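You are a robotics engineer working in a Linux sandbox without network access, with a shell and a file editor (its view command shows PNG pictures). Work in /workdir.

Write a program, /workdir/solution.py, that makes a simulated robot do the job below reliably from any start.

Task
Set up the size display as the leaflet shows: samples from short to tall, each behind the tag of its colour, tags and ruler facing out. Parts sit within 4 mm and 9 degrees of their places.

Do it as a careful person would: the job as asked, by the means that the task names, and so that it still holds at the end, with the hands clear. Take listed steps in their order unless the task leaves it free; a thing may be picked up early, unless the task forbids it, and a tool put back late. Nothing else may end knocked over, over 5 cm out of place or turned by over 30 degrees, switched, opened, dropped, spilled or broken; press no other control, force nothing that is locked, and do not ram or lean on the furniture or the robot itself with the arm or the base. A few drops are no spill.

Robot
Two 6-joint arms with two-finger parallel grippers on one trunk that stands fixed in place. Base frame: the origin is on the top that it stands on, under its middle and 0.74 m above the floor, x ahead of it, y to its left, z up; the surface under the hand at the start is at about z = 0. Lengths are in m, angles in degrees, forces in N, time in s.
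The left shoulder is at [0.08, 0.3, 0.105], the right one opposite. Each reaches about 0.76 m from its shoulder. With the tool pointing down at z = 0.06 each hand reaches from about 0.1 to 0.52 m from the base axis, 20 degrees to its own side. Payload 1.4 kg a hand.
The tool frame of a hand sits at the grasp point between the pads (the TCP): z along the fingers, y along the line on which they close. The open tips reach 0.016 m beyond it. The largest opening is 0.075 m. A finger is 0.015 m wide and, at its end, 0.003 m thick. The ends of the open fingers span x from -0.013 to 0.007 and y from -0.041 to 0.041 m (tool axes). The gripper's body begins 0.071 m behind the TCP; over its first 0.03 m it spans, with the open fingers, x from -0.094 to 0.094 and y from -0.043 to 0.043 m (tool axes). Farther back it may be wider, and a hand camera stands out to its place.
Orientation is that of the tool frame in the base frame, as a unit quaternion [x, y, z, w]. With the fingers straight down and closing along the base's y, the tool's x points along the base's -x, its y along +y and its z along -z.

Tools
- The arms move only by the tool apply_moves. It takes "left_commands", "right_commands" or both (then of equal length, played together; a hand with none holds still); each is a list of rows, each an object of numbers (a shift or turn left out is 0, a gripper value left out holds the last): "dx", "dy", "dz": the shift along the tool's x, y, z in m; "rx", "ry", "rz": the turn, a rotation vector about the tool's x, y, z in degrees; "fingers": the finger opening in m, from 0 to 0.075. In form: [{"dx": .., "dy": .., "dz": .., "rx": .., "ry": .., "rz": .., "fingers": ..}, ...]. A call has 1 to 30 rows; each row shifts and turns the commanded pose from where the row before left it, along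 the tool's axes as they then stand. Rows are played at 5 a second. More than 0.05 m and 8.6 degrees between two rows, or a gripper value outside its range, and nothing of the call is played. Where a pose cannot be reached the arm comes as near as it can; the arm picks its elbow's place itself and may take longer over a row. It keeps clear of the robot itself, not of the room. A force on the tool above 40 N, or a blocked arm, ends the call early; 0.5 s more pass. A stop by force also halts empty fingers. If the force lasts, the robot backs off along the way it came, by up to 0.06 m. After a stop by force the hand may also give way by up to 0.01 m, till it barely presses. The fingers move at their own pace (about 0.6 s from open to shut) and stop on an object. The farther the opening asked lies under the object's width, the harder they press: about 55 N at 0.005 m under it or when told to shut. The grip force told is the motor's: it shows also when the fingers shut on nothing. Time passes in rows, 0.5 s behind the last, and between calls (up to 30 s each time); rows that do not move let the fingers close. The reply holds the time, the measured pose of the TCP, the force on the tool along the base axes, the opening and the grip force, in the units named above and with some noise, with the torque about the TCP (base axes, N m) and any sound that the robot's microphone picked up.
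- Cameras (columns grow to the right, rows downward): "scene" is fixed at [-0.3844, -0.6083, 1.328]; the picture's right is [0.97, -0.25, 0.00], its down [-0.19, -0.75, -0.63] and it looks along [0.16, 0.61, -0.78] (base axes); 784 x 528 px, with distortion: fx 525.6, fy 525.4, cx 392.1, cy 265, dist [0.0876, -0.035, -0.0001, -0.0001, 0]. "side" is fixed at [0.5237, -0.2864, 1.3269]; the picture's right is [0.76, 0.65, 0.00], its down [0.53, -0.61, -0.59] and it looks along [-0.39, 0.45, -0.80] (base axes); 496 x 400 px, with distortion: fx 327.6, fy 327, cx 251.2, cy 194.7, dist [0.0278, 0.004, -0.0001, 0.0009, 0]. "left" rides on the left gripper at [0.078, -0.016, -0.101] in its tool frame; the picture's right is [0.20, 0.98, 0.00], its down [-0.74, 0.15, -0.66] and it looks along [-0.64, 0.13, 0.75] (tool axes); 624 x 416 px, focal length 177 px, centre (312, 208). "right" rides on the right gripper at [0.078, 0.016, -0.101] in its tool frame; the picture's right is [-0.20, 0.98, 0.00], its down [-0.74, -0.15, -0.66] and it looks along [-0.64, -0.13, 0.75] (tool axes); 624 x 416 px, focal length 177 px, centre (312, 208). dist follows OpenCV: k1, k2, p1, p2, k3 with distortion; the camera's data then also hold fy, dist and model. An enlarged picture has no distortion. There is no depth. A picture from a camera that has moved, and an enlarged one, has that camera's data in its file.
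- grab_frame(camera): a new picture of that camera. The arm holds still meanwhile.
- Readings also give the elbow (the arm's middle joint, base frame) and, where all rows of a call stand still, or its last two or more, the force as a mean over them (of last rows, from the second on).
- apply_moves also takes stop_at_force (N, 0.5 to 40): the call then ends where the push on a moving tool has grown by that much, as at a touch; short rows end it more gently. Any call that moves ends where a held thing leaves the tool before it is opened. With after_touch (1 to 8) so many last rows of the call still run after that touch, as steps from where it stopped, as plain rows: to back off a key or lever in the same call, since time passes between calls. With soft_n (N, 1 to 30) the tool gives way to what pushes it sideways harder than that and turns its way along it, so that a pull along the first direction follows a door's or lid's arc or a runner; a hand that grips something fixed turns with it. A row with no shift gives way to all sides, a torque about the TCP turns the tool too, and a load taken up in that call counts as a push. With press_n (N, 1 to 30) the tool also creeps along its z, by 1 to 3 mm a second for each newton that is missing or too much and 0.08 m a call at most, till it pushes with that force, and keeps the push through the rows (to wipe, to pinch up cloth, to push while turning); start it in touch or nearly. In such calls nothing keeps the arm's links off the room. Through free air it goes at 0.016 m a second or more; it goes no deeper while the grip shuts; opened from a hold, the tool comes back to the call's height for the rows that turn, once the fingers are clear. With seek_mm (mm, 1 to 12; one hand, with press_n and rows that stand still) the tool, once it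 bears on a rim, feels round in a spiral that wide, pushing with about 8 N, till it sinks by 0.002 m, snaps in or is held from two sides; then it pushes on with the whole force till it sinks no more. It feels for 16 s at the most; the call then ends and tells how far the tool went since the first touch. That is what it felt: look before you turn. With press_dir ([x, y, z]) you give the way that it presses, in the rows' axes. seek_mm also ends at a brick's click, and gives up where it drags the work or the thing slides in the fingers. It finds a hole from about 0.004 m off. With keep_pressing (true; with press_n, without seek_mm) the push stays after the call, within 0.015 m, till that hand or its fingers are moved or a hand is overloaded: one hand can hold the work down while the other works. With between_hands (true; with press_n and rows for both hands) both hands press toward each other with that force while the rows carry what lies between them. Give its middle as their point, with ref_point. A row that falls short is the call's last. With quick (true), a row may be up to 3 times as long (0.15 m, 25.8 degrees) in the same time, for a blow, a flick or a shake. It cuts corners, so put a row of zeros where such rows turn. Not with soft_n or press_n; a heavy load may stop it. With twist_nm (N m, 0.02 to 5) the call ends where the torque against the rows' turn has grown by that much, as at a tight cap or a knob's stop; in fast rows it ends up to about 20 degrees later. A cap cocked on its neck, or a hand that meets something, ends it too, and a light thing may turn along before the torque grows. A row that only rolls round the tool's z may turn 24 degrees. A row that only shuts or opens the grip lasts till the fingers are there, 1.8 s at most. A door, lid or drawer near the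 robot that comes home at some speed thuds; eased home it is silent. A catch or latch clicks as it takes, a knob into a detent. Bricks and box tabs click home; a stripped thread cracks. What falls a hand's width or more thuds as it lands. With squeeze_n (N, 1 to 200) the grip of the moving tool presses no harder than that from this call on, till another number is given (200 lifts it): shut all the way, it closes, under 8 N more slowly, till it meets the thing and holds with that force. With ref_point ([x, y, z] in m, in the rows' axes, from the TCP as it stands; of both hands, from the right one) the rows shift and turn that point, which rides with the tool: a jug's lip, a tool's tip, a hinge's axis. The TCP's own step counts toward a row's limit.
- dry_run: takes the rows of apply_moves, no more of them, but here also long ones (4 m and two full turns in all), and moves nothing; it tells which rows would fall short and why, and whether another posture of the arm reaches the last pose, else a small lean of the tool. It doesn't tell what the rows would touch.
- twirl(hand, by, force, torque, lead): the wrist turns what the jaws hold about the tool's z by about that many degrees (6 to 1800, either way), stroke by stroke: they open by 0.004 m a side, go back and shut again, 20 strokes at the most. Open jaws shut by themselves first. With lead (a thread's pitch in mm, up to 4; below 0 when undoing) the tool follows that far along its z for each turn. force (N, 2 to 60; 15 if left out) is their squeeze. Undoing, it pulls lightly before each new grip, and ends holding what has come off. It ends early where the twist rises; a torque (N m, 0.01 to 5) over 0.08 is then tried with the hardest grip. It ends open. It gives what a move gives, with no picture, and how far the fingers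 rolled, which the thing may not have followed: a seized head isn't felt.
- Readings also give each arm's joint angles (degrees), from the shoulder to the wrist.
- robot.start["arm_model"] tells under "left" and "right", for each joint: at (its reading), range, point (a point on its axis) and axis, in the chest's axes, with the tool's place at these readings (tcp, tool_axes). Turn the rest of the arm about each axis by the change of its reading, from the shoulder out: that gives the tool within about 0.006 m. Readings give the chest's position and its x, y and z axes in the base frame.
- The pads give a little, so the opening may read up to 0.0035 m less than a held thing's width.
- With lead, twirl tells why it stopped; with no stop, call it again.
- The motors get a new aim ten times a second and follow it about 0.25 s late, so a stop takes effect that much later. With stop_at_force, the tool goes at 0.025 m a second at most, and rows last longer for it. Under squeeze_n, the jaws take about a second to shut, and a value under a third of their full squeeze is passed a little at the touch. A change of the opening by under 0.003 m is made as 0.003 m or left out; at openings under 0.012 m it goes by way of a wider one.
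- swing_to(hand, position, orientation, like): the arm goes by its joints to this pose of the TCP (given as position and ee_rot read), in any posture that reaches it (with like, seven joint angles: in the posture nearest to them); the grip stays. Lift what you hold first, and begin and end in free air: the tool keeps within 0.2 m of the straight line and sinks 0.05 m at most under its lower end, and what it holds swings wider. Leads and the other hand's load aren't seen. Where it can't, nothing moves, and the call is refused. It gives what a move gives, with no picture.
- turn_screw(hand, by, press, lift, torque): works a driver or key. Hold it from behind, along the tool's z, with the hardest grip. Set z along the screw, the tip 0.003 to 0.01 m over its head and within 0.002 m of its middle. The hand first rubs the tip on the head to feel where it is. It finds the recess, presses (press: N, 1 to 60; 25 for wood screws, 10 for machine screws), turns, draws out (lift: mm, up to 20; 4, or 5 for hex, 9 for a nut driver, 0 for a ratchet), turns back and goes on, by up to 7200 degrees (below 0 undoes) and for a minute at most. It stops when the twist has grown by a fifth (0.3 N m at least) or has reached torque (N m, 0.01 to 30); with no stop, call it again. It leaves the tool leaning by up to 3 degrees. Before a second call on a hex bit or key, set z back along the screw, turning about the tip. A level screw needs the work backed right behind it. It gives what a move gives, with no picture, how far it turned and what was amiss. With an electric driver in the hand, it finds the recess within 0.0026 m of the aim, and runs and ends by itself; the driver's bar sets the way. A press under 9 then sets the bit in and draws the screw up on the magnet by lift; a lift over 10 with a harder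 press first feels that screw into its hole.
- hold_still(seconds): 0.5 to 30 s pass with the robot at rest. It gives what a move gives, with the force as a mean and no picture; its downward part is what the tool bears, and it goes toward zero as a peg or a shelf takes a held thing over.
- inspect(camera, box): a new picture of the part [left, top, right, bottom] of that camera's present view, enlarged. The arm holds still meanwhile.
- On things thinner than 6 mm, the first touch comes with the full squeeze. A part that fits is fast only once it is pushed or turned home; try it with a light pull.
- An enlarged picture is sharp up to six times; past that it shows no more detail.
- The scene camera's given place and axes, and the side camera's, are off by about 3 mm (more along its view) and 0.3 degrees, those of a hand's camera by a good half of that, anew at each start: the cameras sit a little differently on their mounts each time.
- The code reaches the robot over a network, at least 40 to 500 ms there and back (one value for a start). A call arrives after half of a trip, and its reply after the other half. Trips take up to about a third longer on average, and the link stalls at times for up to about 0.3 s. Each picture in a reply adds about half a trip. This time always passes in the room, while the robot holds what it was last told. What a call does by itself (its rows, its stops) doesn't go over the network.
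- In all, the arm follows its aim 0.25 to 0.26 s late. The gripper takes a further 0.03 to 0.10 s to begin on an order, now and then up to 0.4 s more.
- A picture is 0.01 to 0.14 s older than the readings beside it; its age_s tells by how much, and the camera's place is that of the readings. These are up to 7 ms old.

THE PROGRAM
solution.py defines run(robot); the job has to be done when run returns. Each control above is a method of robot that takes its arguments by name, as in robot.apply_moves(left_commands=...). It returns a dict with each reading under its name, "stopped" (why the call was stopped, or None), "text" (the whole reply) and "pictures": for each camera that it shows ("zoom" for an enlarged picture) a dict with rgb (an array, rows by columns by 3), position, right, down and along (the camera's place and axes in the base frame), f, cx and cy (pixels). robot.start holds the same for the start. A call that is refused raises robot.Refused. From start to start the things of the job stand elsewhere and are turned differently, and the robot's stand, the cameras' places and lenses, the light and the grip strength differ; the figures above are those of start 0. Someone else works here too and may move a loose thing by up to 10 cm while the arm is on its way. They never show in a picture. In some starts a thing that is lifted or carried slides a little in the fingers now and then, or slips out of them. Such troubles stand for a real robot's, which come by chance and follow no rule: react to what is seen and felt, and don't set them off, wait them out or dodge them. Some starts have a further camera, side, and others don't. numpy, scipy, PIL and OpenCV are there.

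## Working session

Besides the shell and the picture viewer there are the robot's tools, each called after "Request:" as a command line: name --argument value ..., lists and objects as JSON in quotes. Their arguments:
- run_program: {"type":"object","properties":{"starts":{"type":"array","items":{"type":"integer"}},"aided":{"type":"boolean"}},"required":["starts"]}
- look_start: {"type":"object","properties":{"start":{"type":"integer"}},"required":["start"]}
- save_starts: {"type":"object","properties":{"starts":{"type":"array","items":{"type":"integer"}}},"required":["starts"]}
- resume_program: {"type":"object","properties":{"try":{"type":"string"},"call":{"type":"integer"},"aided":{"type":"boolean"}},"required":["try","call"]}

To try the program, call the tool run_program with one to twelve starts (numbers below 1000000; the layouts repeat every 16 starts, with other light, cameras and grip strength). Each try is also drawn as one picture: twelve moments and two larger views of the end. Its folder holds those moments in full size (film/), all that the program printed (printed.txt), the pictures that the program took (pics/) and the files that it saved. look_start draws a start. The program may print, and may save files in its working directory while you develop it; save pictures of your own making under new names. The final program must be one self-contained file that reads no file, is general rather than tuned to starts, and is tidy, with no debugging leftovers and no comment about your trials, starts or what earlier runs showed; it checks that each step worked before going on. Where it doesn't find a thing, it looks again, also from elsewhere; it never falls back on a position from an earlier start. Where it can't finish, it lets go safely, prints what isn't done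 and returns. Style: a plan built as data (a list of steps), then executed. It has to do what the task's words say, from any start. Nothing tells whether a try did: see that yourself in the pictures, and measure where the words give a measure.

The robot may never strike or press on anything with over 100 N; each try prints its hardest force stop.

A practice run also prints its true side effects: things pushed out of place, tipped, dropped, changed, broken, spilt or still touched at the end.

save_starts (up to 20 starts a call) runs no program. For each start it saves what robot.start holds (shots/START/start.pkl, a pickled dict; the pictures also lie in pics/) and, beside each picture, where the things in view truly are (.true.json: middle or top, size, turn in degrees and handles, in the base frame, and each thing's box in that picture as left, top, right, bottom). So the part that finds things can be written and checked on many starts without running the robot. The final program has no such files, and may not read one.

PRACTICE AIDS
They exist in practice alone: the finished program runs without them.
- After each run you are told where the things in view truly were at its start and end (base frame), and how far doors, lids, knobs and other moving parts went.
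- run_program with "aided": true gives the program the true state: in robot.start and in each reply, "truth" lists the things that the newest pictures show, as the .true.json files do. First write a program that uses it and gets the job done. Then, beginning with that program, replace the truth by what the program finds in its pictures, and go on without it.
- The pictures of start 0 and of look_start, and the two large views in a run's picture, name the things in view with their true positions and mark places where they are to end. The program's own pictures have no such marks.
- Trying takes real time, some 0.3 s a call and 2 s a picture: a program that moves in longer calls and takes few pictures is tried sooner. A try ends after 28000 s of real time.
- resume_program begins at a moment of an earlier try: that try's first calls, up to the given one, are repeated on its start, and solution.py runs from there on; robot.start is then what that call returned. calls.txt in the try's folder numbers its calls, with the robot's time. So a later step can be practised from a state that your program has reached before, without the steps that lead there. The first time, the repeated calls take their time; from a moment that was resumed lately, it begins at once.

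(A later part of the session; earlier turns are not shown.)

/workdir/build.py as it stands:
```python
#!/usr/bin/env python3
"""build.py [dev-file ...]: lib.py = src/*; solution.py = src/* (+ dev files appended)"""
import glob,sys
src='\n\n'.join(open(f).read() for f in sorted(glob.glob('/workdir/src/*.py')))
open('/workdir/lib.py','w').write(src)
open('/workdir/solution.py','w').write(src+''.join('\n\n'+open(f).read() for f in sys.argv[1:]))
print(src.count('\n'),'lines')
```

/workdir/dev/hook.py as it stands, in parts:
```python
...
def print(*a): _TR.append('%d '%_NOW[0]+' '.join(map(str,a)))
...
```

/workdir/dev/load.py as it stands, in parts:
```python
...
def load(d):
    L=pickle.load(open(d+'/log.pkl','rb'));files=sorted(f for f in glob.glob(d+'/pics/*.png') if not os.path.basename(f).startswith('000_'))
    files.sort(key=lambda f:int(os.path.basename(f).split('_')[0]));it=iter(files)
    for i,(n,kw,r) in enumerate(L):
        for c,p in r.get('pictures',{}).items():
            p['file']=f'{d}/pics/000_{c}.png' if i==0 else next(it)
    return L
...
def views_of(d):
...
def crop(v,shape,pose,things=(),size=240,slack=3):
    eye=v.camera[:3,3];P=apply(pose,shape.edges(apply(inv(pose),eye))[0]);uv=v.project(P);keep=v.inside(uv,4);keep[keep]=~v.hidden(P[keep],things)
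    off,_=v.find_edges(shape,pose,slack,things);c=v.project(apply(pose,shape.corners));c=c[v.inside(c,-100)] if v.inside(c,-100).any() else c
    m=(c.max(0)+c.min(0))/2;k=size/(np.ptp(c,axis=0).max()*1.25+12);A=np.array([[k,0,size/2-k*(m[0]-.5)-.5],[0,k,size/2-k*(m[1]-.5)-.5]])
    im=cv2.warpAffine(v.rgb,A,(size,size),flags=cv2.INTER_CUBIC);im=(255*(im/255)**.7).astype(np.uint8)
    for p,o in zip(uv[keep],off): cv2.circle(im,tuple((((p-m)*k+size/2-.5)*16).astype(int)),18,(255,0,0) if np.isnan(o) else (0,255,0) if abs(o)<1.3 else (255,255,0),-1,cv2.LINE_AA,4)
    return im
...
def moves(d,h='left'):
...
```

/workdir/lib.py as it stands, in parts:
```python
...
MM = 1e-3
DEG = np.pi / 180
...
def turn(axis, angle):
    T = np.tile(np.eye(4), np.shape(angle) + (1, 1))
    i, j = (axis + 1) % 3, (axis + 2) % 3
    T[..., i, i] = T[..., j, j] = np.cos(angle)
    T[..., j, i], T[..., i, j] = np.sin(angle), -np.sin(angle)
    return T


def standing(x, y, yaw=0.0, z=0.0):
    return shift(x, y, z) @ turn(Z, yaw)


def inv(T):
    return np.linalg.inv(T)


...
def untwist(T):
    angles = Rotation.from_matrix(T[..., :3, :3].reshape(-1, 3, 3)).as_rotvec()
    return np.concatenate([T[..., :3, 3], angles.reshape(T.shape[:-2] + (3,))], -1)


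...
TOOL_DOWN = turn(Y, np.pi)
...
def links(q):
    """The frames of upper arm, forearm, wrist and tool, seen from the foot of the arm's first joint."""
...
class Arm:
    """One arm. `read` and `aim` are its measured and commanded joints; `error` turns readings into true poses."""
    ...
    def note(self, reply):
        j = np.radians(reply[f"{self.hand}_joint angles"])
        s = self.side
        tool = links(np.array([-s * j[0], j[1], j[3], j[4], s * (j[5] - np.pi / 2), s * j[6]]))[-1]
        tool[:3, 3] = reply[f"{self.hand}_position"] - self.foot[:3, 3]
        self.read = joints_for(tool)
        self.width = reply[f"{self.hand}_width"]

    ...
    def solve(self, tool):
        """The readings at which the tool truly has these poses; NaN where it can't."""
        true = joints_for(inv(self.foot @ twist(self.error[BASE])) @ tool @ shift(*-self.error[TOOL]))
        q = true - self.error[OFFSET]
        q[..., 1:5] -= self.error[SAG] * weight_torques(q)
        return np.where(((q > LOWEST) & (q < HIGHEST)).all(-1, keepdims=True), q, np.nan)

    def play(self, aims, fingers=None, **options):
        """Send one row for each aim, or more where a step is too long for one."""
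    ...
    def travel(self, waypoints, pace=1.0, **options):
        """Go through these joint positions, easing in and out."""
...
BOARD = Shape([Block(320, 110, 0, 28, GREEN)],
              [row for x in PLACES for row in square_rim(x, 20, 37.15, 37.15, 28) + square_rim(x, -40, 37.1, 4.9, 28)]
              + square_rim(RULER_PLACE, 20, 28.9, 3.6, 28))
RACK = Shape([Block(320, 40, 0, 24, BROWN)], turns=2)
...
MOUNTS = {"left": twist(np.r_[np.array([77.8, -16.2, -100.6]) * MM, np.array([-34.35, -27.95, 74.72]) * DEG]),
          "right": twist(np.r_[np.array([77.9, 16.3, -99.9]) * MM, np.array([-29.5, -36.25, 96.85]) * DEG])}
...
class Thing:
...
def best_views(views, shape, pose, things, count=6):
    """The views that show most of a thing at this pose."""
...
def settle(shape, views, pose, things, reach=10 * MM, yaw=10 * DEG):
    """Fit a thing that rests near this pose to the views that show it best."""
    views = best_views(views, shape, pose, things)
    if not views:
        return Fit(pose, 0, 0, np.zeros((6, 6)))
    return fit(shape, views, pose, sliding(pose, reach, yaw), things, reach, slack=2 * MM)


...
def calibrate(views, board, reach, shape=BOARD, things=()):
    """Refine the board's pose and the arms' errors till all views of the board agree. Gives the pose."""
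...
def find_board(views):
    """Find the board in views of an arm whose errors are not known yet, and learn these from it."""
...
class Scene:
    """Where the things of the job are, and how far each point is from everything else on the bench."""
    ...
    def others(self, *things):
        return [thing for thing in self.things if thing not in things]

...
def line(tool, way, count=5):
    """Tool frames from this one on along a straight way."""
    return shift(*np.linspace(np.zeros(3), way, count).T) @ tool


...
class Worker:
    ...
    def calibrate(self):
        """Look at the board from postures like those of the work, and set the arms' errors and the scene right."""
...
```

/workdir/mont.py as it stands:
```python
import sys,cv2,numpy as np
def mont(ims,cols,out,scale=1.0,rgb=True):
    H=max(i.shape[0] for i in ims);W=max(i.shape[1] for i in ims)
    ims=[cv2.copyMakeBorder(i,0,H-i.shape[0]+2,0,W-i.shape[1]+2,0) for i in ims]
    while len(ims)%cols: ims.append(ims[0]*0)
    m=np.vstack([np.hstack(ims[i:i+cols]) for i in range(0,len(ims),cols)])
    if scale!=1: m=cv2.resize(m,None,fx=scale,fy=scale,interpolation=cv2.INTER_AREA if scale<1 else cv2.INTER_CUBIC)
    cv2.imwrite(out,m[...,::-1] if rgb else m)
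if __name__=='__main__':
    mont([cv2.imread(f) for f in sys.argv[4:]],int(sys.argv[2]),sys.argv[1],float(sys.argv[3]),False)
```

```bash
cd /workdir; ls runs/015_start57 | head; grep -v creep runs/015_start57/trace.txt | cut -c1-200 | head -150
```

```text
calls.txt
film
film.png
fits.pkl
log.pkl
notes.pkl
pics
printed.txt
solution.py
trace.txt
122   tags [0.5 0.  0.3 0.3 0.2] [0. 0. 0. 0. 0.] 0.66
122   tray 0.82
122    key light [0.61]
122    pill capsule [0.79, 0.41, 0.28, 0.23]
122    match case [0.71, 0.29, 0.18, 0.17]
122    monocular [0.86, 0.06, 0.06, 0.03]
122    penlight [0.7, 0.23, 0.18, 0.17, 0.16]
122    plinths [0.83, 0.82, 0.73, 0.51, 0.48, 0.31, 0.29, 0.28, 0.28, 0.26, 0.24, 0.23, 0.23, 0.23]
140   tags [0.7 0.  0.5 0.4 0.4] [0. 0. 0. 0. 0.] 0.48
140   tray 0.82
140    key light [0.57]
140    pill capsule [0.77, 0.43, 0.26, 0.18]
140    match case [0.6, 0.31, 0.18, 0.16]
140    monocular [0.66, 0.03, 0.03, 0.02]
140    penlight [0.69, 0.26, 0.17, 0.16, 0.16]
140    plinths [0.74, 0.73, 0.65, 0.5, 0.47, 0.3, 0.28, 0.28, 0.28, 0.26, 0.26, 0.25, 0.23, 0.21]
140 plinth 4 ('left', np.float64(0.036), 24)
143    see plinth 4 0.9 81 [ 3.3  6.   1.8  0.4 -0.2  0.4]
145    see plinth 4 0.91 82 [-1.  -0.3 -0.1  0.1 -0.1  0. ]
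147    land [-1.3 -0.5 -0.8  0.2 -0.  -0.3]
148    width 0.0355 0.036
150    held 0.79 55 [ 1.5  0.5 -0.7 -0.3 -1.1 -0. ]
153    held 0.96 67 [-0.6  0.1  0.9  0.   1.1 -0. ]
153    see display board 0.97 186 [ 0.6  0.7 -0.3  0.2 -0.1 -0. ]
155    held 0.9 63 [ 0.7 -0.2 -0.9  0.   0.1 -0.3]
155    see display board 0.99 94 [-0.7  0.  -0.1  0.1  0.2 -0.2]
158       drag [-0.7 -0.1 -0.1 -0.   0.3 -0.4] 2.0
159       drag [-0.6  0.1 -0.   0.   0.3 -0.4] 3.5
160       drag [-0.5  0.4 -0.  -0.1  0.3 -0.3] 5.0
161       drag [-0.1 -1.3  0.  -0.3  0.2 -0.7] 4.5
162       drag [-0.1 -0.4 -0.2  0.3  0.3 -0.5] 4.7
163       drag [-0.2  0.6 -0.5  0.3  0.3 -0.3] 4.3
164       drag [ 0.2 -1.2 -0.4 -0.   0.2 -0.7] 3.5
165       drag [ 0.5 -0.9 -0.4  0.3  0.2 -0.6] 4.1
166       drag [ 0.6  0.1 -0.3  0.3  0.2 -0.4] 4.3
167       drag [ 0.2 -1.1 -0.2  0.2  0.2 -0.6] 4.3
168       drag [ 0.2  0.6 -0.1  0.4  0.2 -0.3] 3.9
169       drag [ 0.5 -0.7 -0.4  0.1  0.2 -0.5] 3.6
170       drag [ 0.3 -0.3 -0.2  0.3  0.2 -0.5] 3.8
171       drag [ 0.2 -0.4 -0.3  0.4  0.2 -0.5] 5.3
172   == drag [ 0.1  0.7 -0.4  0.4  0.4 -0.2] out
175    held 0.96 67 [-0.5  0.3  0.3 -0.1  0.3  0. ]
175    see display board 0.98 96 [-1.  -0.4 -0.  -0.  -0.1  0.6]
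176       pre [-1.   1.3  5.   0.   0.6 -0.1]
177       dith [ 0.9  1.5 -0.6  0.4 -0.6  0. ]
178       dith [ 1.2  0.2 -1.5 -0.  -0.1  0.1]
179       dith [ 2.5  2.  -0.7  0.2 -0.6  0.2]
179   == dither [ 2.5  2.  -0.7  0.2 -0.6  0.2] out
182    held 0.89 62 [ 0.3 -0.2 -0.5 -0.   0.8 -0.1]
182    see display board 1.0 99 [ 1.   0.6  0.1  0.1 -0.1 -0.3]
183       pre [-1.9  1.8  0.8  0.4  0.5 -0.1]
184       365.0 [('stopped', None), ('the left tool went since the first touch', [0.0005, 0.0009, -0.0026])] [-1.7, 0.8, 8.4]
184       post [ 4.3  2.6 -3.4  3.1 -7.6 -0.1]
185       post [ 4.4  2.4 -3.3  3.1 -7.7 -0.1] [-0.7, 1.0, 7.7]
185   == seek [ 4.4  2.4 -3.3  3.1 -7.7 -0.1] IN
191    held 0.44 31 [-0.3  0.4 -3.1 -0.   0.4  0. ]
191    see display board 1.0 97 [-0.6 -0.1 -0.1 -0.   0.   0.1]
196       drag [ 4.3 -1.2  3.1 -0.3 -1.1  0.1] 2.0
197       drag [ 4.9 -2.1  2.9 -0.3 -1.2  0. ] 3.5
198       drag [ 4.4 -0.5  3.1 -0.2 -1.1  0.2] 6.5
199       drag [ 4.2 -0.9  3.1 -0.3 -1.   0.3] 9.5
200       drag [ 4.1 -0.5  3.  -0.3 -1.1  0.5] 12.0
201       drag [ 4.  -0.7  2.9 -0.3 -1.1  0.5] 12.0
202       drag [ 4.  -0.4  2.8 -0.3 -1.1  0.5] 12.0
203       drag [ 4.  -0.9  2.8 -0.3 -1.1  0.4] 12.0
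204       drag [ 3.8 -0.7  2.8 -0.3 -1.   0.5] 12.0
205       drag [ 3.9 -1.   2.7 -0.3 -1.1  0.4] 12.0
206       drag [ 3.8 -0.3  2.7 -0.3 -1.1  0.5] 12.0
207       drag [ 3.7 -0.8  2.6 -0.3 -1.2  0.4] 12.0
208       drag [ 3.7 -0.4  2.7 -0.3 -1.2  0.5] 12.0
209       drag [ 3.6 -0.4  2.7 -0.4 -1.2  0.5] 12.0
210   == drag [ 3.6 -0.4  2.6 -0.4 -1.2  0.6] out
213    held 0.49 34 [-0.2 -0.   0.2 -0.   0.4  0.1]
213    see display board 1.0 97 [ 0.1  0.2  0.3  0.1  0.1 -0.2]
214       pre [-2.3 -0.3  5.1 -0.1  0.7 -0. ]
215       dith [-0.4  0.4 -1.1  0.1 -0.1 -0. ]
216       dith [ 0.8  0.2 -1.3 -0.  -0.3  0.1]
217       dith [ 1.   0.2 -1.5 -0.  -0.4 -0.1]
217   == dither [ 1.   0.2 -1.5 -0.  -0.4 -0.1] out
220    held 0.57 40 [ 0.9 -1.1 -2.5 -0.1  0.8  0.1]
220    see display board 1.0 96 [ 0.9 -0.4 -0.2 -0.1 -0.1  0.1]
221       pre [-2.2  0.2  0.5 -0.3  0.7  0.5]
222       445.3 [('stopped', None), ('the left tool went since the first touch', [0.0002, 0.0003, 0.0002])] [-7.6, -1.0, 9.7]
222       post [ 0.4 -0.6 -3.6 -0.7  0.3  0.6]
223       post [ 0.7  0.3 -3.4 -0.6  0.3  0.7] [-7.0, -0.5, 9.1]
223   == seek [ 0.7  0.3 -3.4 -0.6  0.3  0.7] IN
229    held 0.54 37 [-0.2  0.   0.1 -0.1  0.8  0.1]
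229    see display board 0.98 94 [-0.4  0.3 -0.2  0.1  0.2 -0.2]
234       drag [-0.1 -0.4 -3.7  0.1 -0.1 -0.2] 2.0
234   == drag [-0.1 -0.4 -3.7  0.1 -0.1 -0.2] IN
237    held 0.6 42 [-0.5  0.2  1.  -0.   1.   0. ]
237    see display board 0.99 96 [-0.7 -0.3 -0.1 -0.1 -0.2  0.4]
238       pre [-1.7  0.1  4.6  0.2  0.3 -0.1]
239       dith [ 0.1 -1.  -2.8 -0.4  0.1 -0.1]
239   == dither [ 0.1 -1.  -2.8 -0.4  0.1 -0.1] IN
242    held 0.55 38 [ 1.  -0.5 -1.1  0.   0.9 -0.1]
242    see display board 1.0 96 [ 0.7 -0.1  0.1 -0.1  0.3 -0.5]
243       pre [-2.2 -1.   1.3 -0.1  0.3 -0.4]
244       493.9 [('stopped', None), ('the left tool went since the first touch', [-0.0002, -0.0001, -0.0001])] [-7.7, -2.8, 13.9]
244       post [-0.6  0.4 -4.8 -0.4 -1.  -0.3]
245       post [-0.7  0.7 -4.7 -0.3 -1.  -0.2] [-7.7, -1.1, 12.1]
245   == seek [-0.7  0.7 -4.7 -0.3 -1.  -0.2] IN
246   home [-0.5 -0.4 -5.6 -0.5 -0.6  0.5]
252    see plinth 4 0.93 69 [ 2.7  1.1 -2.9  0.1  0.3 -0.3]
252 match case ('left', np.float64(0.0288), 16)
255    see match case 0.87 59 [ 3.3 -3.2 -2.7 -0.2 -0.1  0. ]
257    land [ 1.1 -1.1 -0.3 -0.2  0.3 -0.2]
258    width 0.0279 0.0288
260    held 0.9 43 [ 2.   0.7 -1.3 -0.3  0.4  0.2]
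262    held 0.71 34 [ 0.2 -0.   0.2 -0.1  0.1  0. ]
262    see display board 1.0 234 [-1.1 -0.7  0.3  0.1 -0.1  0.3]
264    held 0.67 32 [-0.1 -0.1 -0.5 -0.1  0.1  0.1]
264    see display board 1.0 154 [ 0.4  0.3 -0.3  0.1 -0.1  0.2]
269       drag [-2.9  2.3 -0.9  0.2  0.7  0.3] 2.0
270       drag [-2.7  0.3 -1.9 -0.1  0.6  0.2] 3.6
271       drag [ 1.3 -0.2 -1.7 -0.2 -0.2  0.3] 2.7
272       drag [-0.6 -0.6 -2.3 -0.2  0.1  0.2] 2.3
272   == drag [-0.6 -0.6 -2.3 -0.2  0.1  0.2] IN
275    held 0.79 38 [-0.  -0.1  0.1 -0.   0.   0. ]
275    see display board 1.0 168 [ 1.  -0.   0.3 -0.   0.  -0.5]
276       pre [-1.1  0.7  4.6  0.4  0.2 -0.2]
277       dith [-0.5  2.  -1.   0.2  0.   0.3]
278       dith [ 0.1  0.6 -2.8 -0.1 -0.2  0. ]
278   == dither [ 0.1  0.6 -2.8 -0.1 -0.2  0. ] IN
281    held 0.73 35 [-0.1  0.   0.1  0.  -0.  -0. ]
281    see display board 1.0 162 [ 0.4  0.5 -0.2  0.  -0.1  0.3]
282       pre [-2.6  3.   1.6  0.4  0.5  0.6]
283       562.0 [('stopped', None), ('the left tool went since the first touch', [0.0083, 0.0004, -0.0011])] [3.0, -0.2, 8.1]
283       post [10.9 -4.3 -3.7 -2.1 -4.2  0.6]
284       post [11.  -4.4 -3.7 -2.1 -4.2  0.6] [1.9, 0.5, 8.5]
284   == seek [11.  -4.4 -3.7 -2.1 -4.2  0.6] IN
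290    held 0.48 23 [ 1.7  0.2 -2.5 -0.4  1.7  0.2]
290    see display board 1.0 162 [-0.6  0.3  0.   0.   0.1 -0.3]
295       drag [-1.  -0.7 -1.3  0.1  0.  -0.1] 2.0
296       drag [-0.3  0.5 -1.2  0.1  0.   0.2] 2.0
297       drag [-0.7 -0.6 -1.1 -0.1 -0.   0.1] 1.9
298       drag [-0.4  0.2 -1.1  0.  -0.1  0.2] 2.0
299       drag [-0.4 -0.  -1.2 -0.1 -0.   0.2] 3.5
300       drag [-0.4 -0.1 -1.2  0.  -0.1  0.2] 5.0
301       drag [-0.2  0.2 -1.3  0.1 -0.2  0.4] 5.1
302       drag [ 0.4 -1.  -1.5 -0.2 -0.4  0.2] 4.5
303       drag [ 1.  -0.6 -1.2 -0.3 -0.6  0.3] 5.1
304       drag [ 1.  -0.6 -1.2 -0.3 -0.6  0.3] 6.6
305       drag [ 0.6 -0.8 -1.3 -0.2 -0.6  0.3] 7.2
306       drag [ 1.1 -0.2 -1.2 -0.2 -0.7  0.4] 7.8
307       drag [ 1.  -0.8 -1.5 -0.3 -0.5  0.3] 9.3
308       drag [ 1.1 -0.2 -1.2 -0.2 -0.6  0.4] 9.9
309   == drag [ 0.5 -1.3 -1.1 -0.4 -0.6  0.2] out
312    held 0.67 32 [ 0.6 -0.5 -1.7 -0.1  1.   0.1]
312    see display board 1.0 162 [-1.  -0.1  0.1 -0.  -0.   0.3]
```

```bash
cd /workdir; export OMP_NUM_THREADS=1; cat > dev/t_lag.py <<'E'
from load import *
np.set_printoptions(precision=2,suppress=True,linewidth=200,sign=' ',floatmode='fixed')
M=moves('/workdir/runs/015_start62')
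n=0
for m in M:
    if m['i']<140: continue
    if 'press_n' in m['kw']: break
    A=m['aims']
    print(m['i'],'%2d'%(len(A)-1),'dA',(A[-1]-A[0])/DEG,'dq',(m['q']-m['q0'])/DEG,'lag',(A[-1]-m['q'])/DEG)
E
cd dev; python3 t_lag.py | head -48
```

```text
151 23 dA [-24.01  54.56   1.74 -25.46   6.33  47.30] dq [-23.80  52.98   1.68 -24.76   5.94  47.08] lag [-0.49  1.08 -0.17 -0.37  0.71  0.71]
152  1 dA [ 0.00  0.00  0.00  0.00  0.00  0.00] dq [-0.13  0.36  0.03  0.01  0.19  0.33] lag [-0.37  0.72 -0.20 -0.38  0.51  0.38]
154  5 dA [ 0.29  0.58  1.10 -1.98 -1.31 -3.28] dq [ 0.17  0.45  0.62 -1.46 -0.60 -2.47] lag [-0.25  0.85  0.29 -0.89 -0.20 -0.42]
155  7 dA [-0.16  1.15  3.60 -4.75  1.16  1.07] dq [-0.18  1.46  3.20 -4.66  0.51  0.38] lag [-0.22  0.54  0.69 -0.99  0.45  0.26]
156  1 dA [ 0.00 -0.00  0.00  0.00 -0.00 -0.00] dq [ 0.03 -0.17  0.65 -0.48 -0.00  0.07] lag [-0.26  0.71  0.04 -0.51  0.45  0.20]
157  6 dA [-0.05 -2.46 -3.14  4.37  0.04  0.37] dq [-0.10 -0.62 -2.61  3.23  0.00  0.20] lag [-0.20 -1.13 -0.50  0.63  0.49  0.37]
159 30 dA [ -35.70  -11.33    7.69    4.54  -10.29 -107.67] dq [ -35.62  -11.73    7.03    4.70   -9.51 -106.88] lag [-0.29 -0.72  0.16  0.48 -0.30 -0.42]
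160  9 dA [ -8.75  -0.92   3.29   1.00  -4.55 -18.10] dq [ -8.93  -1.05   3.23   0.91  -4.20 -17.87] lag [-0.10 -0.60  0.22  0.56 -0.65 -0.65]
162  5 dA [ 0.46  2.09  1.60 -3.03 -0.05  0.04] dq [ 0.20  0.39  1.92 -2.11  0.00 -0.20] lag [ 0.16  1.11 -0.10 -0.36 -0.70 -0.41]
164  3 dA [-0.43  0.35  0.76 -0.99  0.00  0.80] dq [-0.13  0.44  0.66 -0.90 -0.50  0.03] lag [-0.14  1.02 -0.00 -0.45 -0.20  0.36]
165  3 dA [ 0.00 -1.62 -0.78 -0.09  1.08  0.00] dq [ 0.01  0.10 -0.25  0.05  0.40  0.09] lag [-0.15 -0.69 -0.53 -0.60  0.47  0.27]
166  3 dA [-0.00 -0.18 -0.14 -0.15  0.13 -0.66] dq [ 0.05 -0.11 -0.06 -0.23 -0.10 -0.35] lag [-0.20 -0.76 -0.62 -0.52  0.70 -0.04]
167  3 dA [ 0.00 -0.07 -0.09  0.90  0.23  0.66] dq [-0.09 -0.05 -0.17  0.12  0.50  0.09] lag [-0.11 -0.78 -0.54  0.26  0.43  0.53]
168  5 dA [-0.00  1.78  1.89 -1.71  0.00  0.00] dq [-0.02  0.04  0.98 -0.82  0.00  0.32] lag [-0.08  0.96  0.37 -0.63  0.43  0.21]
169  4 dA [-0.00 -0.00  0.00 -0.59 -1.38  0.00] dq [ 0.02 -0.06  0.05 -0.09 -0.20 -0.02] lag [-0.10  1.02  0.32 -1.13 -0.74  0.23]
170  4 dA [-0.00 -0.00  0.00 -0.27 -0.16  0.00] dq [ 0.00  0.03 -0.01 -0.02 -0.00 -0.00] lag [-0.10  0.99  0.33 -1.38 -0.90  0.23]
171  4 dA [-0.00 -0.00  0.00 -0.29 -0.16  0.00] dq [-0.10  0.08 -0.09  0.00  0.00  0.10] lag [-0.01  0.91  0.42 -1.68 -1.07  0.13]
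172  4 dA [-0.00 -0.00  0.00  0.09  2.47  0.00] dq [ 0.06 -0.01 -0.01  0.13  0.30 -0.06] lag [-0.07  0.93  0.43 -1.71  1.11  0.20]
173  4 dA [ 0.00  0.00  0.00 -0.25 -2.83  0.00] dq [-0.02 -0.05  0.10 -0.25 -0.40  0.13] lag [-0.04  0.98  0.32 -1.71 -1.32  0.07]
174  4 dA [-0.00 -0.00  0.00 -0.19  3.05  0.00] dq [ 0.02  0.08 -0.07  0.09  0.40 -0.02] lag [-0.06  0.90  0.39 -1.99  1.33  0.09]
175  4 dA [-0.00 -0.00  0.00  0.12 -3.36  0.00] dq [-0.13 -0.11  0.08 -0.07 -0.40  0.23] lag [ 0.06  1.01  0.31 -1.81 -1.63 -0.14]
176  4 dA [ 0.00  0.00 -0.00  0.22  4.28  0.00] dq [-0.01 -0.05  0.09 -0.14  0.80  0.11] lag [ 0.07  1.06  0.23 -1.45  1.85 -0.24]
177  4 dA [ 0.00  0.00 -0.00 -0.32 -4.06 -0.00] dq [ 0.18  0.07 -0.10  0.04 -0.60 -0.08] lag [-0.11  0.98  0.32 -1.81 -1.60 -0.16]
178  4 dA [-0.00 -0.00  0.00  0.11 -0.83  0.00] dq [-0.13 -0.02  0.07 -0.05 -0.40 -0.07] lag [ 0.02  1.01  0.26 -1.65 -2.03 -0.09]
179  5 dA [ 0.10 -2.37 -2.64  4.39  1.45 -0.19] dq [ 0.04 -0.38 -1.56  1.83  0.10  0.06] lag [ 0.09 -0.98 -0.82  0.91 -0.68 -0.35]
180  4 dA [ 0.35  1.95 -0.14  0.02  1.39 -0.69] dq [ 0.25  0.02  0.08 -0.09  0.30 -0.55] lag [ 0.19  0.96 -1.04  1.01  0.41 -0.49]
182 12 dA [-0.18 -0.76  0.85 -0.74 -0.54  0.48] dq [-0.05  0.27  0.20  0.13 -0.20 -0.15] lag [ 0.05 -0.07 -0.39  0.14  0.07  0.14]
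183 26 dA [ 0.04  0.39  1.15 -1.86  0.07  0.15] dq [ 0.00 -0.00  1.23 -1.52  0.30  0.10] lag [ 0.10  0.33 -0.47 -0.19 -0.15  0.19]
184 26 dA [ 0.00  0.00 -0.00  0.00  0.00 -0.00] dq [ 0.03  0.03 -0.04 -0.10  0.00  0.17] lag [ 0.06  0.29 -0.43 -0.09 -0.16  0.02]
185 26 dA [ 0.00  0.00 -0.00  0.00  0.00  0.00] dq [-0.07 -0.08  0.11  0.08  0.10 -0.03] lag [ 0.14  0.37 -0.54 -0.17 -0.26  0.05]
186  5 dA [ 0.09 -1.69 -1.71  2.74  0.00 -0.18] dq [ 0.06 -0.74 -1.19  1.72 -0.10 -0.06] lag [ 0.17 -0.58 -1.06  0.85 -0.15 -0.07]
187  4 dA [ 0.14  2.10 -0.26 -0.16 -0.66 -0.52] dq [ 0.11  0.19 -0.02 -0.07 -0.20 -0.21] lag [ 0.20  1.33 -1.30  0.76 -0.61 -0.38]
189  7 dA [-0.42  0.29  2.37 -2.40 -0.17  1.01] dq [-0.16  0.65  1.13 -1.18 -0.40  0.36] lag [-0.06  0.96 -0.05 -0.47 -0.38  0.27]
```

```bash
cd /workdir; export OMP_NUM_THREADS=1; cat > dev/exp3.py <<'E'
def run(robot):
    a=Arm(robot,'left');rng=np.random.default_rng(1)
    for pose in (standing(.33,.3,0,.12)@TOOL_DOWN, standing(.25,.3,.8,.15)@turn(Y,-.5)@TOOL_DOWN):
        q=a.solve(pose);a.travel([q])
        for k in range(16):
            size=[3,3,1.5,1.5][k%4];goal=q+rng.choice([-1,1],6)*rng.uniform(.3,1,6)*size*DEG*[1,.6,.6,1,1,1]
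            n=[3,8][k//4%2];a.play(np.linspace(a.aim,goal,n+1)[1:])
            for i in range(4): a.play([a.aim])
E
python3 build.py dev/exp3.py dev/hook.py
```

```text
1334 lines
```

Request:
run_program --starts '[0,1]'

```text
start 0: the program ran to its end; ended at 168 s after 162 calls; force stops 0; side effects: none; picture: runs/016_start0/film.png
truly, at the start (base frame, m): display board middle [0.307, 0.172, 0.014], turned -88.0 degrees; short ruler middle [0.207, 0.309, 0.087], turned -90.0 degrees; plinth middle [0.12, 0.539, 0.014], turned -10.0 degrees; key light middle [0.228, -0.188, 0.027], turned 173.0 degrees; size tag middle [0.207, 0.1, 0.032], turned -90.0 degrees; plinth middle [0.123, 0.42, 0.014], turned 108.0 degrees; pill capsule middle [0.407, 0.087, 0.034], turned 175.0 degrees; size tag middle [0.206, 0.259, 0.032], turned -90.0 degrees; plinth middle [0.382, 0.455, 0.014], turned 6.0 degrees; match case middle [0.144, -0.083, 0.042], turned 52.0 degrees; size tag middle [0.207, 0.047, 0.032], turned -90.0 degrees; plinth middle [0.42, 0.171, 0.014], turned -148.0 degrees; monocular middle [0.096, 0.068, 0.05], turned -26.0 degrees; size tag middle [0.206, 0.206, 0.032], turned -90.0 degrees; plinth middle [0.222, 0.436, 0.014], turned -36.0 degrees; penlight middle [0.321, -0.04, 0.066], turned -91.0 degrees
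truly, at the end (base frame, m): display board middle [0.307, 0.172, 0.014], turned -88.0 degrees; short ruler middle [0.203, 0.308, 0.087], turned -90.0 degrees; key light middle [0.228, -0.188, 0.027], turned 173.0 degrees; size tag middle [0.206, 0.1, 0.032], turned -90.0 degrees; plinth middle [0.123, 0.42, 0.014], turned 108.0 degrees; pill capsule middle [0.407, 0.087, 0.034], turned 175.0 degrees; size tag middle [0.205, 0.259, 0.032], turned -90.0 degrees; plinth middle [0.382, 0.455, 0.014], turned 6.0 degrees; match case middle [0.144, -0.083, 0.042], turned 52.0 degrees; size tag middle [0.207, 0.047, 0.032], turned -90.0 degrees; plinth middle [0.42, 0.171, 0.014], turned -148.0 degrees; monocular middle [0.096, 0.068, 0.05], turned -26.0 degrees; size tag middle [0.206, 0.206, 0.032], turned -90.0 degrees; plinth middle [0.222, 0.436, 0.014], turned -36.0 degrees; penlight middle [0.321, -0.04, 0.066], turned -91.0 degrees; size tag middle [0.206, 0.153, 0.032], turned -90.0 degrees

start 1: the program ran to its end; ended at 205 s after 162 calls; force stops 0; side effects: none; picture: runs/016_start1/film.png
truly, at the start (base frame, m): display board middle [0.332, 0.163, 0.014], turned -92.0 degrees; short ruler middle [0.218, 0.257, 0.087], turned -87.0 degrees; plinth middle [0.299, 0.47, 0.014], turned 0.0 degrees; key light middle [0.156, 0.129, 0.027], turned -115.0 degrees; size tag middle [0.229, 0.048, 0.032], turned -87.0 degrees; plinth middle [0.259, 0.381, 0.014], turned -133.0 degrees; pill capsule middle [0.439, 0.05, 0.034], turned 150.0 degrees; size tag middle [0.22, 0.207, 0.032], turned -87.0 degrees; plinth middle [0.486, 0.405, 0.014], turned -150.0 degrees; match case middle [0.104, 0.029, 0.042], turned 151.0 degrees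; size tag middle [0.232, -0.005, 0.032], turned -87.0 degrees; plinth middle [0.458, 0.484, 0.014], turned -67.0 degrees; monocular middle [0.16, -0.067, 0.05], turned -153.0 degrees; size tag middle [0.223, 0.154, 0.032], turned -87.0 degrees; plinth middle [0.201, 0.477, 0.014], turned 88.0 degrees; penlight middle [0.308, -0.122, 0.066], turned -108.0 degrees
truly, at the end (base frame, m): display board middle [0.332, 0.163, 0.014], turned -92.0 degrees; short ruler middle [0.218, 0.257, 0.087], turned -87.0 degrees; plinth middle [0.299, 0.47, 0.014], turned 0.0 degrees; key light middle [0.156, 0.129, 0.027], turned -115.0 degrees; size tag middle [0.229, 0.048, 0.032], turned -87.0 degrees; plinth middle [0.259, 0.381, 0.014], turned -133.0 degrees; pill capsule middle [0.439, 0.05, 0.034], turned 150.0 degrees; size tag middle [0.22, 0.207, 0.032], turned -87.0 degrees; plinth middle [0.486, 0.405, 0.014], turned -150.0 degrees; match case middle [0.104, 0.029, 0.042], turned 151.0 degrees; size tag middle [0.232, -0.005, 0.032], turned -87.0 degrees; plinth middle [0.458, 0.484, 0.014], turned -67.0 degrees; monocular middle [0.16, -0.067, 0.05], turned -153.0 degrees; size tag middle [0.223, 0.154, 0.032], turned -87.0 degrees; plinth middle [0.201, 0.477, 0.014], turned 88.0 degrees; penlight middle [0.308, -0.122, 0.066], turned -108.0 degrees
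```

```bash
cd /workdir/dev; export OMP_NUM_THREADS=1; cat > t_lag.py <<'E'
from load import *
np.set_printoptions(precision=2,suppress=True,linewidth=200,sign=' ',floatmode='fixed')
M=moves('/workdir/runs/016_start1')
for k in range(1,81,5):
    m=M[k];A=m['aims']
    print('%d'%(len(A)-1),'dA',(A[-1]-A[0])/DEG,'lag0',(A[-1]-m['q'])/DEG,'lag1',(A[-1]-M[k+1]['q'])/DEG,'lag4',(A[-1]-M[k+4]['q'])/DEG)
E
python3 t_lag.py
```

```text
3 dA [-3.17  1.78  0.42  3.14 -2.34 -1.50] lag0 [-0.32  0.33  0.40  0.41 -0.46 -0.32] lag1 [-0.23  0.35  0.34  0.46 -0.46 -0.31] lag4 [-0.21  0.37  0.29  0.48 -0.46 -0.33]
3 dA [ 1.30 -2.47 -0.15 -0.79  2.94  3.80] lag0 [ 0.14 -0.59  0.15 -0.22  0.58  0.62] lag1 [ 0.11 -0.52  0.09 -0.13  0.58  0.74] lag4 [ 0.13 -0.59  0.15 -0.22  0.48  0.62]
3 dA [ 2.34  0.96 -0.03 -3.31 -2.39 -0.73] lag0 [ 0.42  0.22  0.14 -0.60 -0.81 -0.26] lag1 [ 0.42  0.31  0.05 -0.51 -0.81 -0.26] lag4 [ 0.40  0.21  0.12 -0.58 -0.81 -0.24]
3 dA [ 0.25  0.23 -0.23  0.19  0.12  0.39] lag0 [ 0.60  0.45 -0.11 -0.39 -0.69  0.11] lag1 [ 0.60  0.45 -0.13 -0.37 -0.69  0.11] lag4 [ 0.58  0.47 -0.15 -0.36 -0.69  0.13]
8 dA [-2.02 -1.01  0.95  3.41  2.54 -4.08] lag0 [-0.29 -0.50  0.14  0.97  0.45 -0.51] lag1 [-0.27 -0.48  0.12  0.97  0.45 -0.53] lag4 [-0.25 -0.43  0.04  1.00  0.45 -0.44]
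8 dA [ 2.24  2.92 -0.21  0.41 -0.14  5.25] lag0 [ 0.14  0.60 -0.22  0.44  0.20  0.85] lag1 [ 0.14  0.63 -0.22  0.42  0.20  0.85] lag4 [ 0.12  0.54 -0.14  0.33  0.20  0.87]
8 dA [-2.56 -2.39 -1.97 -3.29 -1.76 -1.46] lag0 [-0.24 -1.03 -0.63 -0.77 -0.56 -0.49] lag1 [-0.24 -1.03 -0.61 -0.79 -0.56 -0.49] lag4 [-0.22 -1.00 -0.58 -0.75 -0.56 -0.50]
8 dA [ 0.68  1.49 -0.21  2.20  1.07 -2.08] lag0 [ 0.14  0.45 -0.46  0.67  0.31 -0.37] lag1 [ 0.11  0.33 -0.36  0.49  0.41 -0.34] lag4 [ 0.09  0.40 -0.42  0.58  0.41 -0.32]
3 dA [-0.28  0.72  2.48 -4.10  2.15  3.24] lag0 [-0.15  0.35  0.81 -1.01  0.76  0.59] lag1 [-0.14  0.37  0.76 -0.98  0.76  0.57] lag4 [-0.15  0.30  0.81 -1.05  0.76  0.59]
3 dA [-1.69 -2.01 -0.12  3.88 -1.07 -3.85] lag0 [-0.44 -1.04  0.30  0.74 -0.11 -0.27] lag1 [-0.38 -1.02  0.30  0.72 -0.21 -0.33] lag4 [-0.40 -0.99  0.27  0.73 -0.11 -0.21]
3 dA [ 2.19  1.05 -1.04 -1.81 -0.57  0.72] lag0 [ 0.04  0.16 -0.81 -0.34 -0.39  0.36] lag1 [ 0.02  0.18 -0.81 -0.36 -0.39  0.38] lag4 [-0.02  0.14 -0.74 -0.39 -0.38  0.31]
3 dA [-0.90  0.23  0.25  1.37 -2.14  0.19] lag0 [-0.38  0.26 -0.47  0.57 -0.62  0.36] lag1 [-0.20  0.26 -0.50  0.69 -0.72  0.28] lag4 [-0.24  0.26 -0.50  0.69 -0.62  0.32]
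8 dA [ 2.41  0.20 -2.28 -3.17 -0.15 -1.03] lag0 [ 0.18  0.15 -0.77 -0.59 -0.37 -0.22] lag1 [ 0.18  0.13 -0.72 -0.61 -0.37 -0.22] lag4 [ 0.16  0.18 -0.74 -0.54 -0.37 -0.20]
8 dA [-3.19 -2.46  0.05  4.03  3.01  0.02] lag0 [-0.34 -0.59 -0.60  0.81  0.64 -0.06] lag1 [-0.32 -0.64 -0.58  0.74  0.64 -0.08] lag4 [-0.31 -0.67 -0.51  0.69  0.64 -0.10]
8 dA [ 1.35  1.13  0.82 -3.14 -3.11  0.39] lag0 [ 0.02  0.56  0.16 -0.59 -0.36  0.22] lag1 [-0.00  0.56  0.16 -0.59 -0.36  0.24] lag4 [-0.00  0.58  0.08 -0.54 -0.36  0.24]
8 dA [ 1.95  1.05  0.95  2.43  0.59  1.87] lag0 [ 0.16  0.44  0.45  0.67  0.03  0.40] lag1 [ 0.16  0.39  0.47  0.60  0.03  0.30] lag4 [ 0.14  0.34  0.49  0.54  0.03  0.32]
```

```bash
cd /workdir/dev; export OMP_NUM_THREADS=1; cat > t_lag.py <<'E'
from load import *
im=np.full((2*330,6*260,3),255,np.uint8)
for r,d in enumerate(('016_start0','016_start1')):
    M=moves('/workdir/runs/'+d);rows=[]
    for k in range(1,81,5):
        m=M[k];A=m['aims'];q=np.mean([M[k+i]['q'] for i in range(1,5)],0);rows.append((q/DEG,(q-m['q0'])/DEG,(A[-1]-q)/DEG,len(A)))
    for j in range(6):
        c=np.mean([x[0][j] for x in rows]);cv2.line(im,(j*260,r*330+165),(j*260+250,r*330+165),(0,0,0));cv2.line(im,(j*260,r*330),(j*260,r*330+330),(0,0,0))
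        for q,dq,lag,n in rows:
            col=(0,0,255) if dq[j]>.15 else (255,0,0) if dq[j]<-.15 else (170,170,170)
            cv2.circle(im,(int(j*260+130+(q[j]-c)*38),int(r*330+165-lag[j]*140)),4,col,-1 if n>5 else 1)
cv2.imwrite('/workdir/tmp/lag.png',im)
E
python3 t_lag.py
```

```text
(no output)
```

View /workdir/tmp/lag.png

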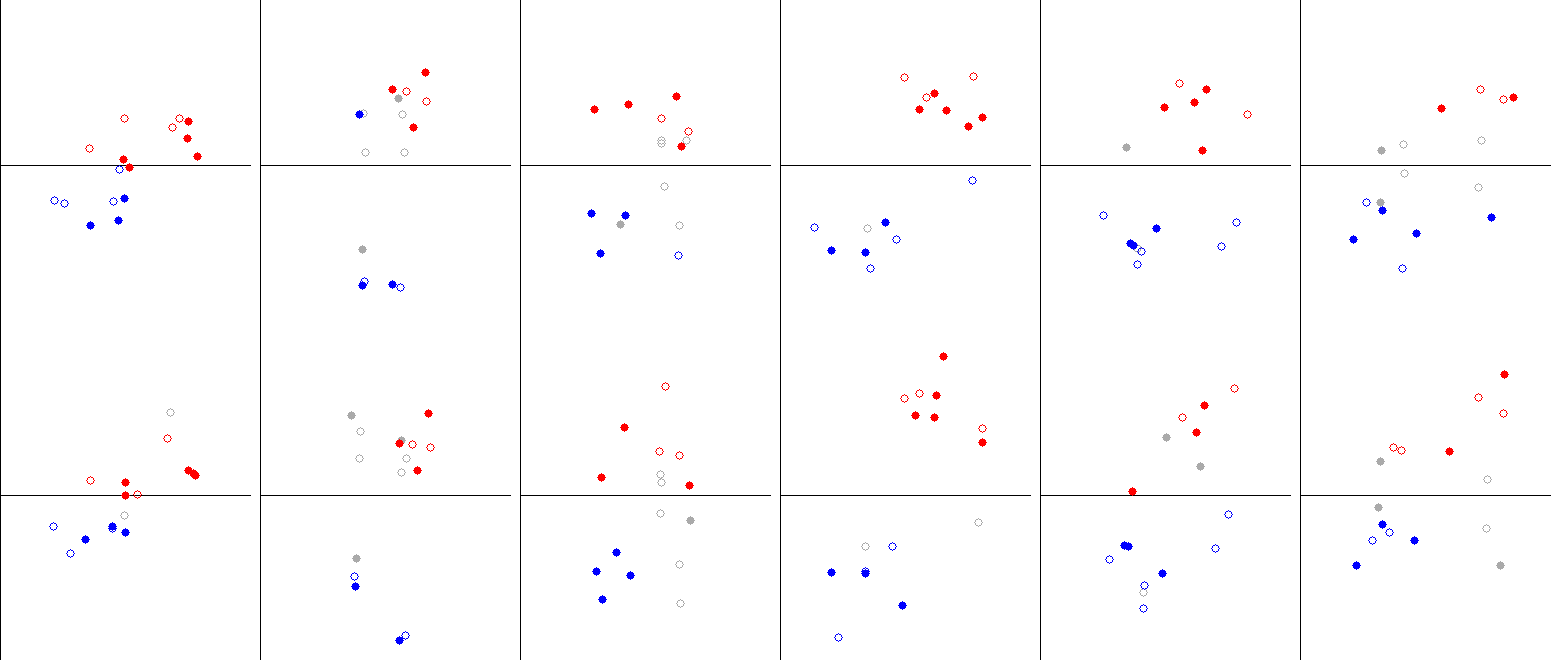

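```bash
cd /workdir/dev; export OMP_NUM_THREADS=1; cat > t_still.py <<'E'
from load import *
np.set_printoptions(precision=2,suppress=True,linewidth=200,sign=' ',floatmode='fixed')
L=load('/workdir/runs/015_start62')
class R: start=L[0][2]
a=Arm(R,'left');new=False
for i,(n,kw,r) in enumerate(L[1:200],1):
    if n=='apply_moves': a.note(r);new=True;rows=len(kw.get('left_commands',[]))
    elif kw.get('camera')=='left' and new:
        p=list(r['pictures'].values())[0];C=np.eye(4);C[:3,0]=p['right'];C[:3,1]=p['down'];C[:3,2]=p['along'];C[:3,3]=p['position'];new=False
        T=a.foot@links(a.read)[-1]@MOUNTS['left'];d=untwist(inv(T)@C)
        print(i,rows,d[:3]/MM,d[3:]/DEG)
E
python3 t_still.py
```

```text
5 17 [ 0.32  0.56  0.09] [-0.00  0.00 -0.05]
9 12 [ 0.12  0.39  0.49] [-0.03  0.03 -0.09]
13 12 [ 0.12  0.05  0.41] [-0.06  0.04 -0.10]
17 12 [ 0.06  0.23  0.08] [-0.03 -0.01 -0.06]
21 12 [-0.09 -0.07  0.07] [-0.01  0.01 -0.08]
25 12 [ 0.30 -0.06  0.18] [-0.03  0.01 -0.10]
29 12 [ 0.09 -0.18  0.12] [-0.05  0.07 -0.06]
34 13 [-0.17  0.37 -0.01] [ 0.03 -0.08 -0.05]
38 12 [ 0.13  0.46  0.59] [ 0.10 -0.04 -0.07]
42 13 [-0.20  0.17  0.25] [-0.01  0.07  0.00]
46 13 [ 0.42 -0.19  0.18] [-0.07  0.07  0.02]
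50 13 [ 0.08 -0.02  0.19] [ 0.02 -0.04 -0.18]
54 13 [-0.18  0.04  0.08] [ 0.02  0.04 -0.06]
58 12 [-0.16 -0.10  0.14] [ 0.00  0.10 -0.07]
124 22 [ 0.17  0.22  0.41] [-0.04 -0.00 -0.02]
126 27 [ 0.10  0.10  0.35] [ 0.01  0.04  0.01]
128 19 [ 0.31 -0.06  0.17] [-0.09  0.01 -0.08]
130 29 [-0.62  0.33  0.16] [ 0.03  0.10 -0.03]
132 24 [-0.24  0.27 -0.08] [-0.01  0.05 -0.05]
135 27 [ 0.36 -0.24  0.14] [-0.06 -0.04 -0.14]
137 29 [ 0.08  0.16  0.39] [-0.02  0.06 -0.03]
153 1 [-0.28  0.02  0.21] [-0.03 -0.00 -0.05]
158 6 [-0.31  0.29  0.09] [ 0.06  0.09 -0.05]
161 9 [ 0.20  0.13  0.05] [ 0.02 -0.01 -0.09]
163 5 [ 0.68  0.38  0.20] [ 0.04 -0.06 -0.09]
181 4 [ 0.49  0.26  0.13] [ 0.04  0.01 -0.15]
188 4 [ 0.43  0.22  0.20] [-0.01 -0.02 -0.03]
197 6 [ 0.72  0.03  0.29] [-0.03 -0.02 -0.05]
```

```bash
cd /workdir/dev; export OMP_NUM_THREADS=1; cat > t_rack.py <<'E'
from load import *
import time
d='/workdir/runs/'+sys.argv[1]
arms,V,T=views_of(d);V=V[:84+14];A=list(arms.values())
t=time.time();b=find_board(V[:84]);S=Scene(A,V[:84],b);print(time.time()-t)
r0=S.rack
b=calibrate(V,b,10*MM,things=S.others(S.board));b=calibrate(V,b,4*MM,things=S.others(S.board))
pickle.dump(({h:a.error for h,a in arms.items()},b),open('/workdir/tmp/c_%s.pkl'%sys.argv[1],'wb'))
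th=[Thing('b',BOARD,b)]
f=settle(RACK,V,r0.pose,th,yaw=2*DEG);print(f.support,f.count)
tiles=[crop(v,RACK,f.pose,th,size=420) for v in best_views(V,RACK,f.pose,th)]
cv2.imwrite('/workdir/tmp/a.png',np.vstack([np.hstack(tiles[:3]),np.hstack(tiles[3:6])])[...,::-1])
E
python3 t_rack.py 014_start48
```

```text
  tags [0.83 0.42 0.52 0.73 0.63] [0. 0. 0. 0. 0.] 0.72
  tray 0.75
   key light [0.65]
   pill capsule [0.8, 0.33, 0.32, 0.32]
   match case [0.89, 0.32, 0.2, 0.1]
   monocular [0.77, 0.07, 0.04, 0.04]
   penlight [0.87, 0.26, 0.22, 0.11, 0.03]
   plinths [0.81, 0.67, 0.67, 0.52, 0.33, 0.3, 0.29, 0.28, 0.27, 0.25, 0.25, 0.23, 0.16, 0.14]
39.861926317214966
0.32887700534759357 123
```

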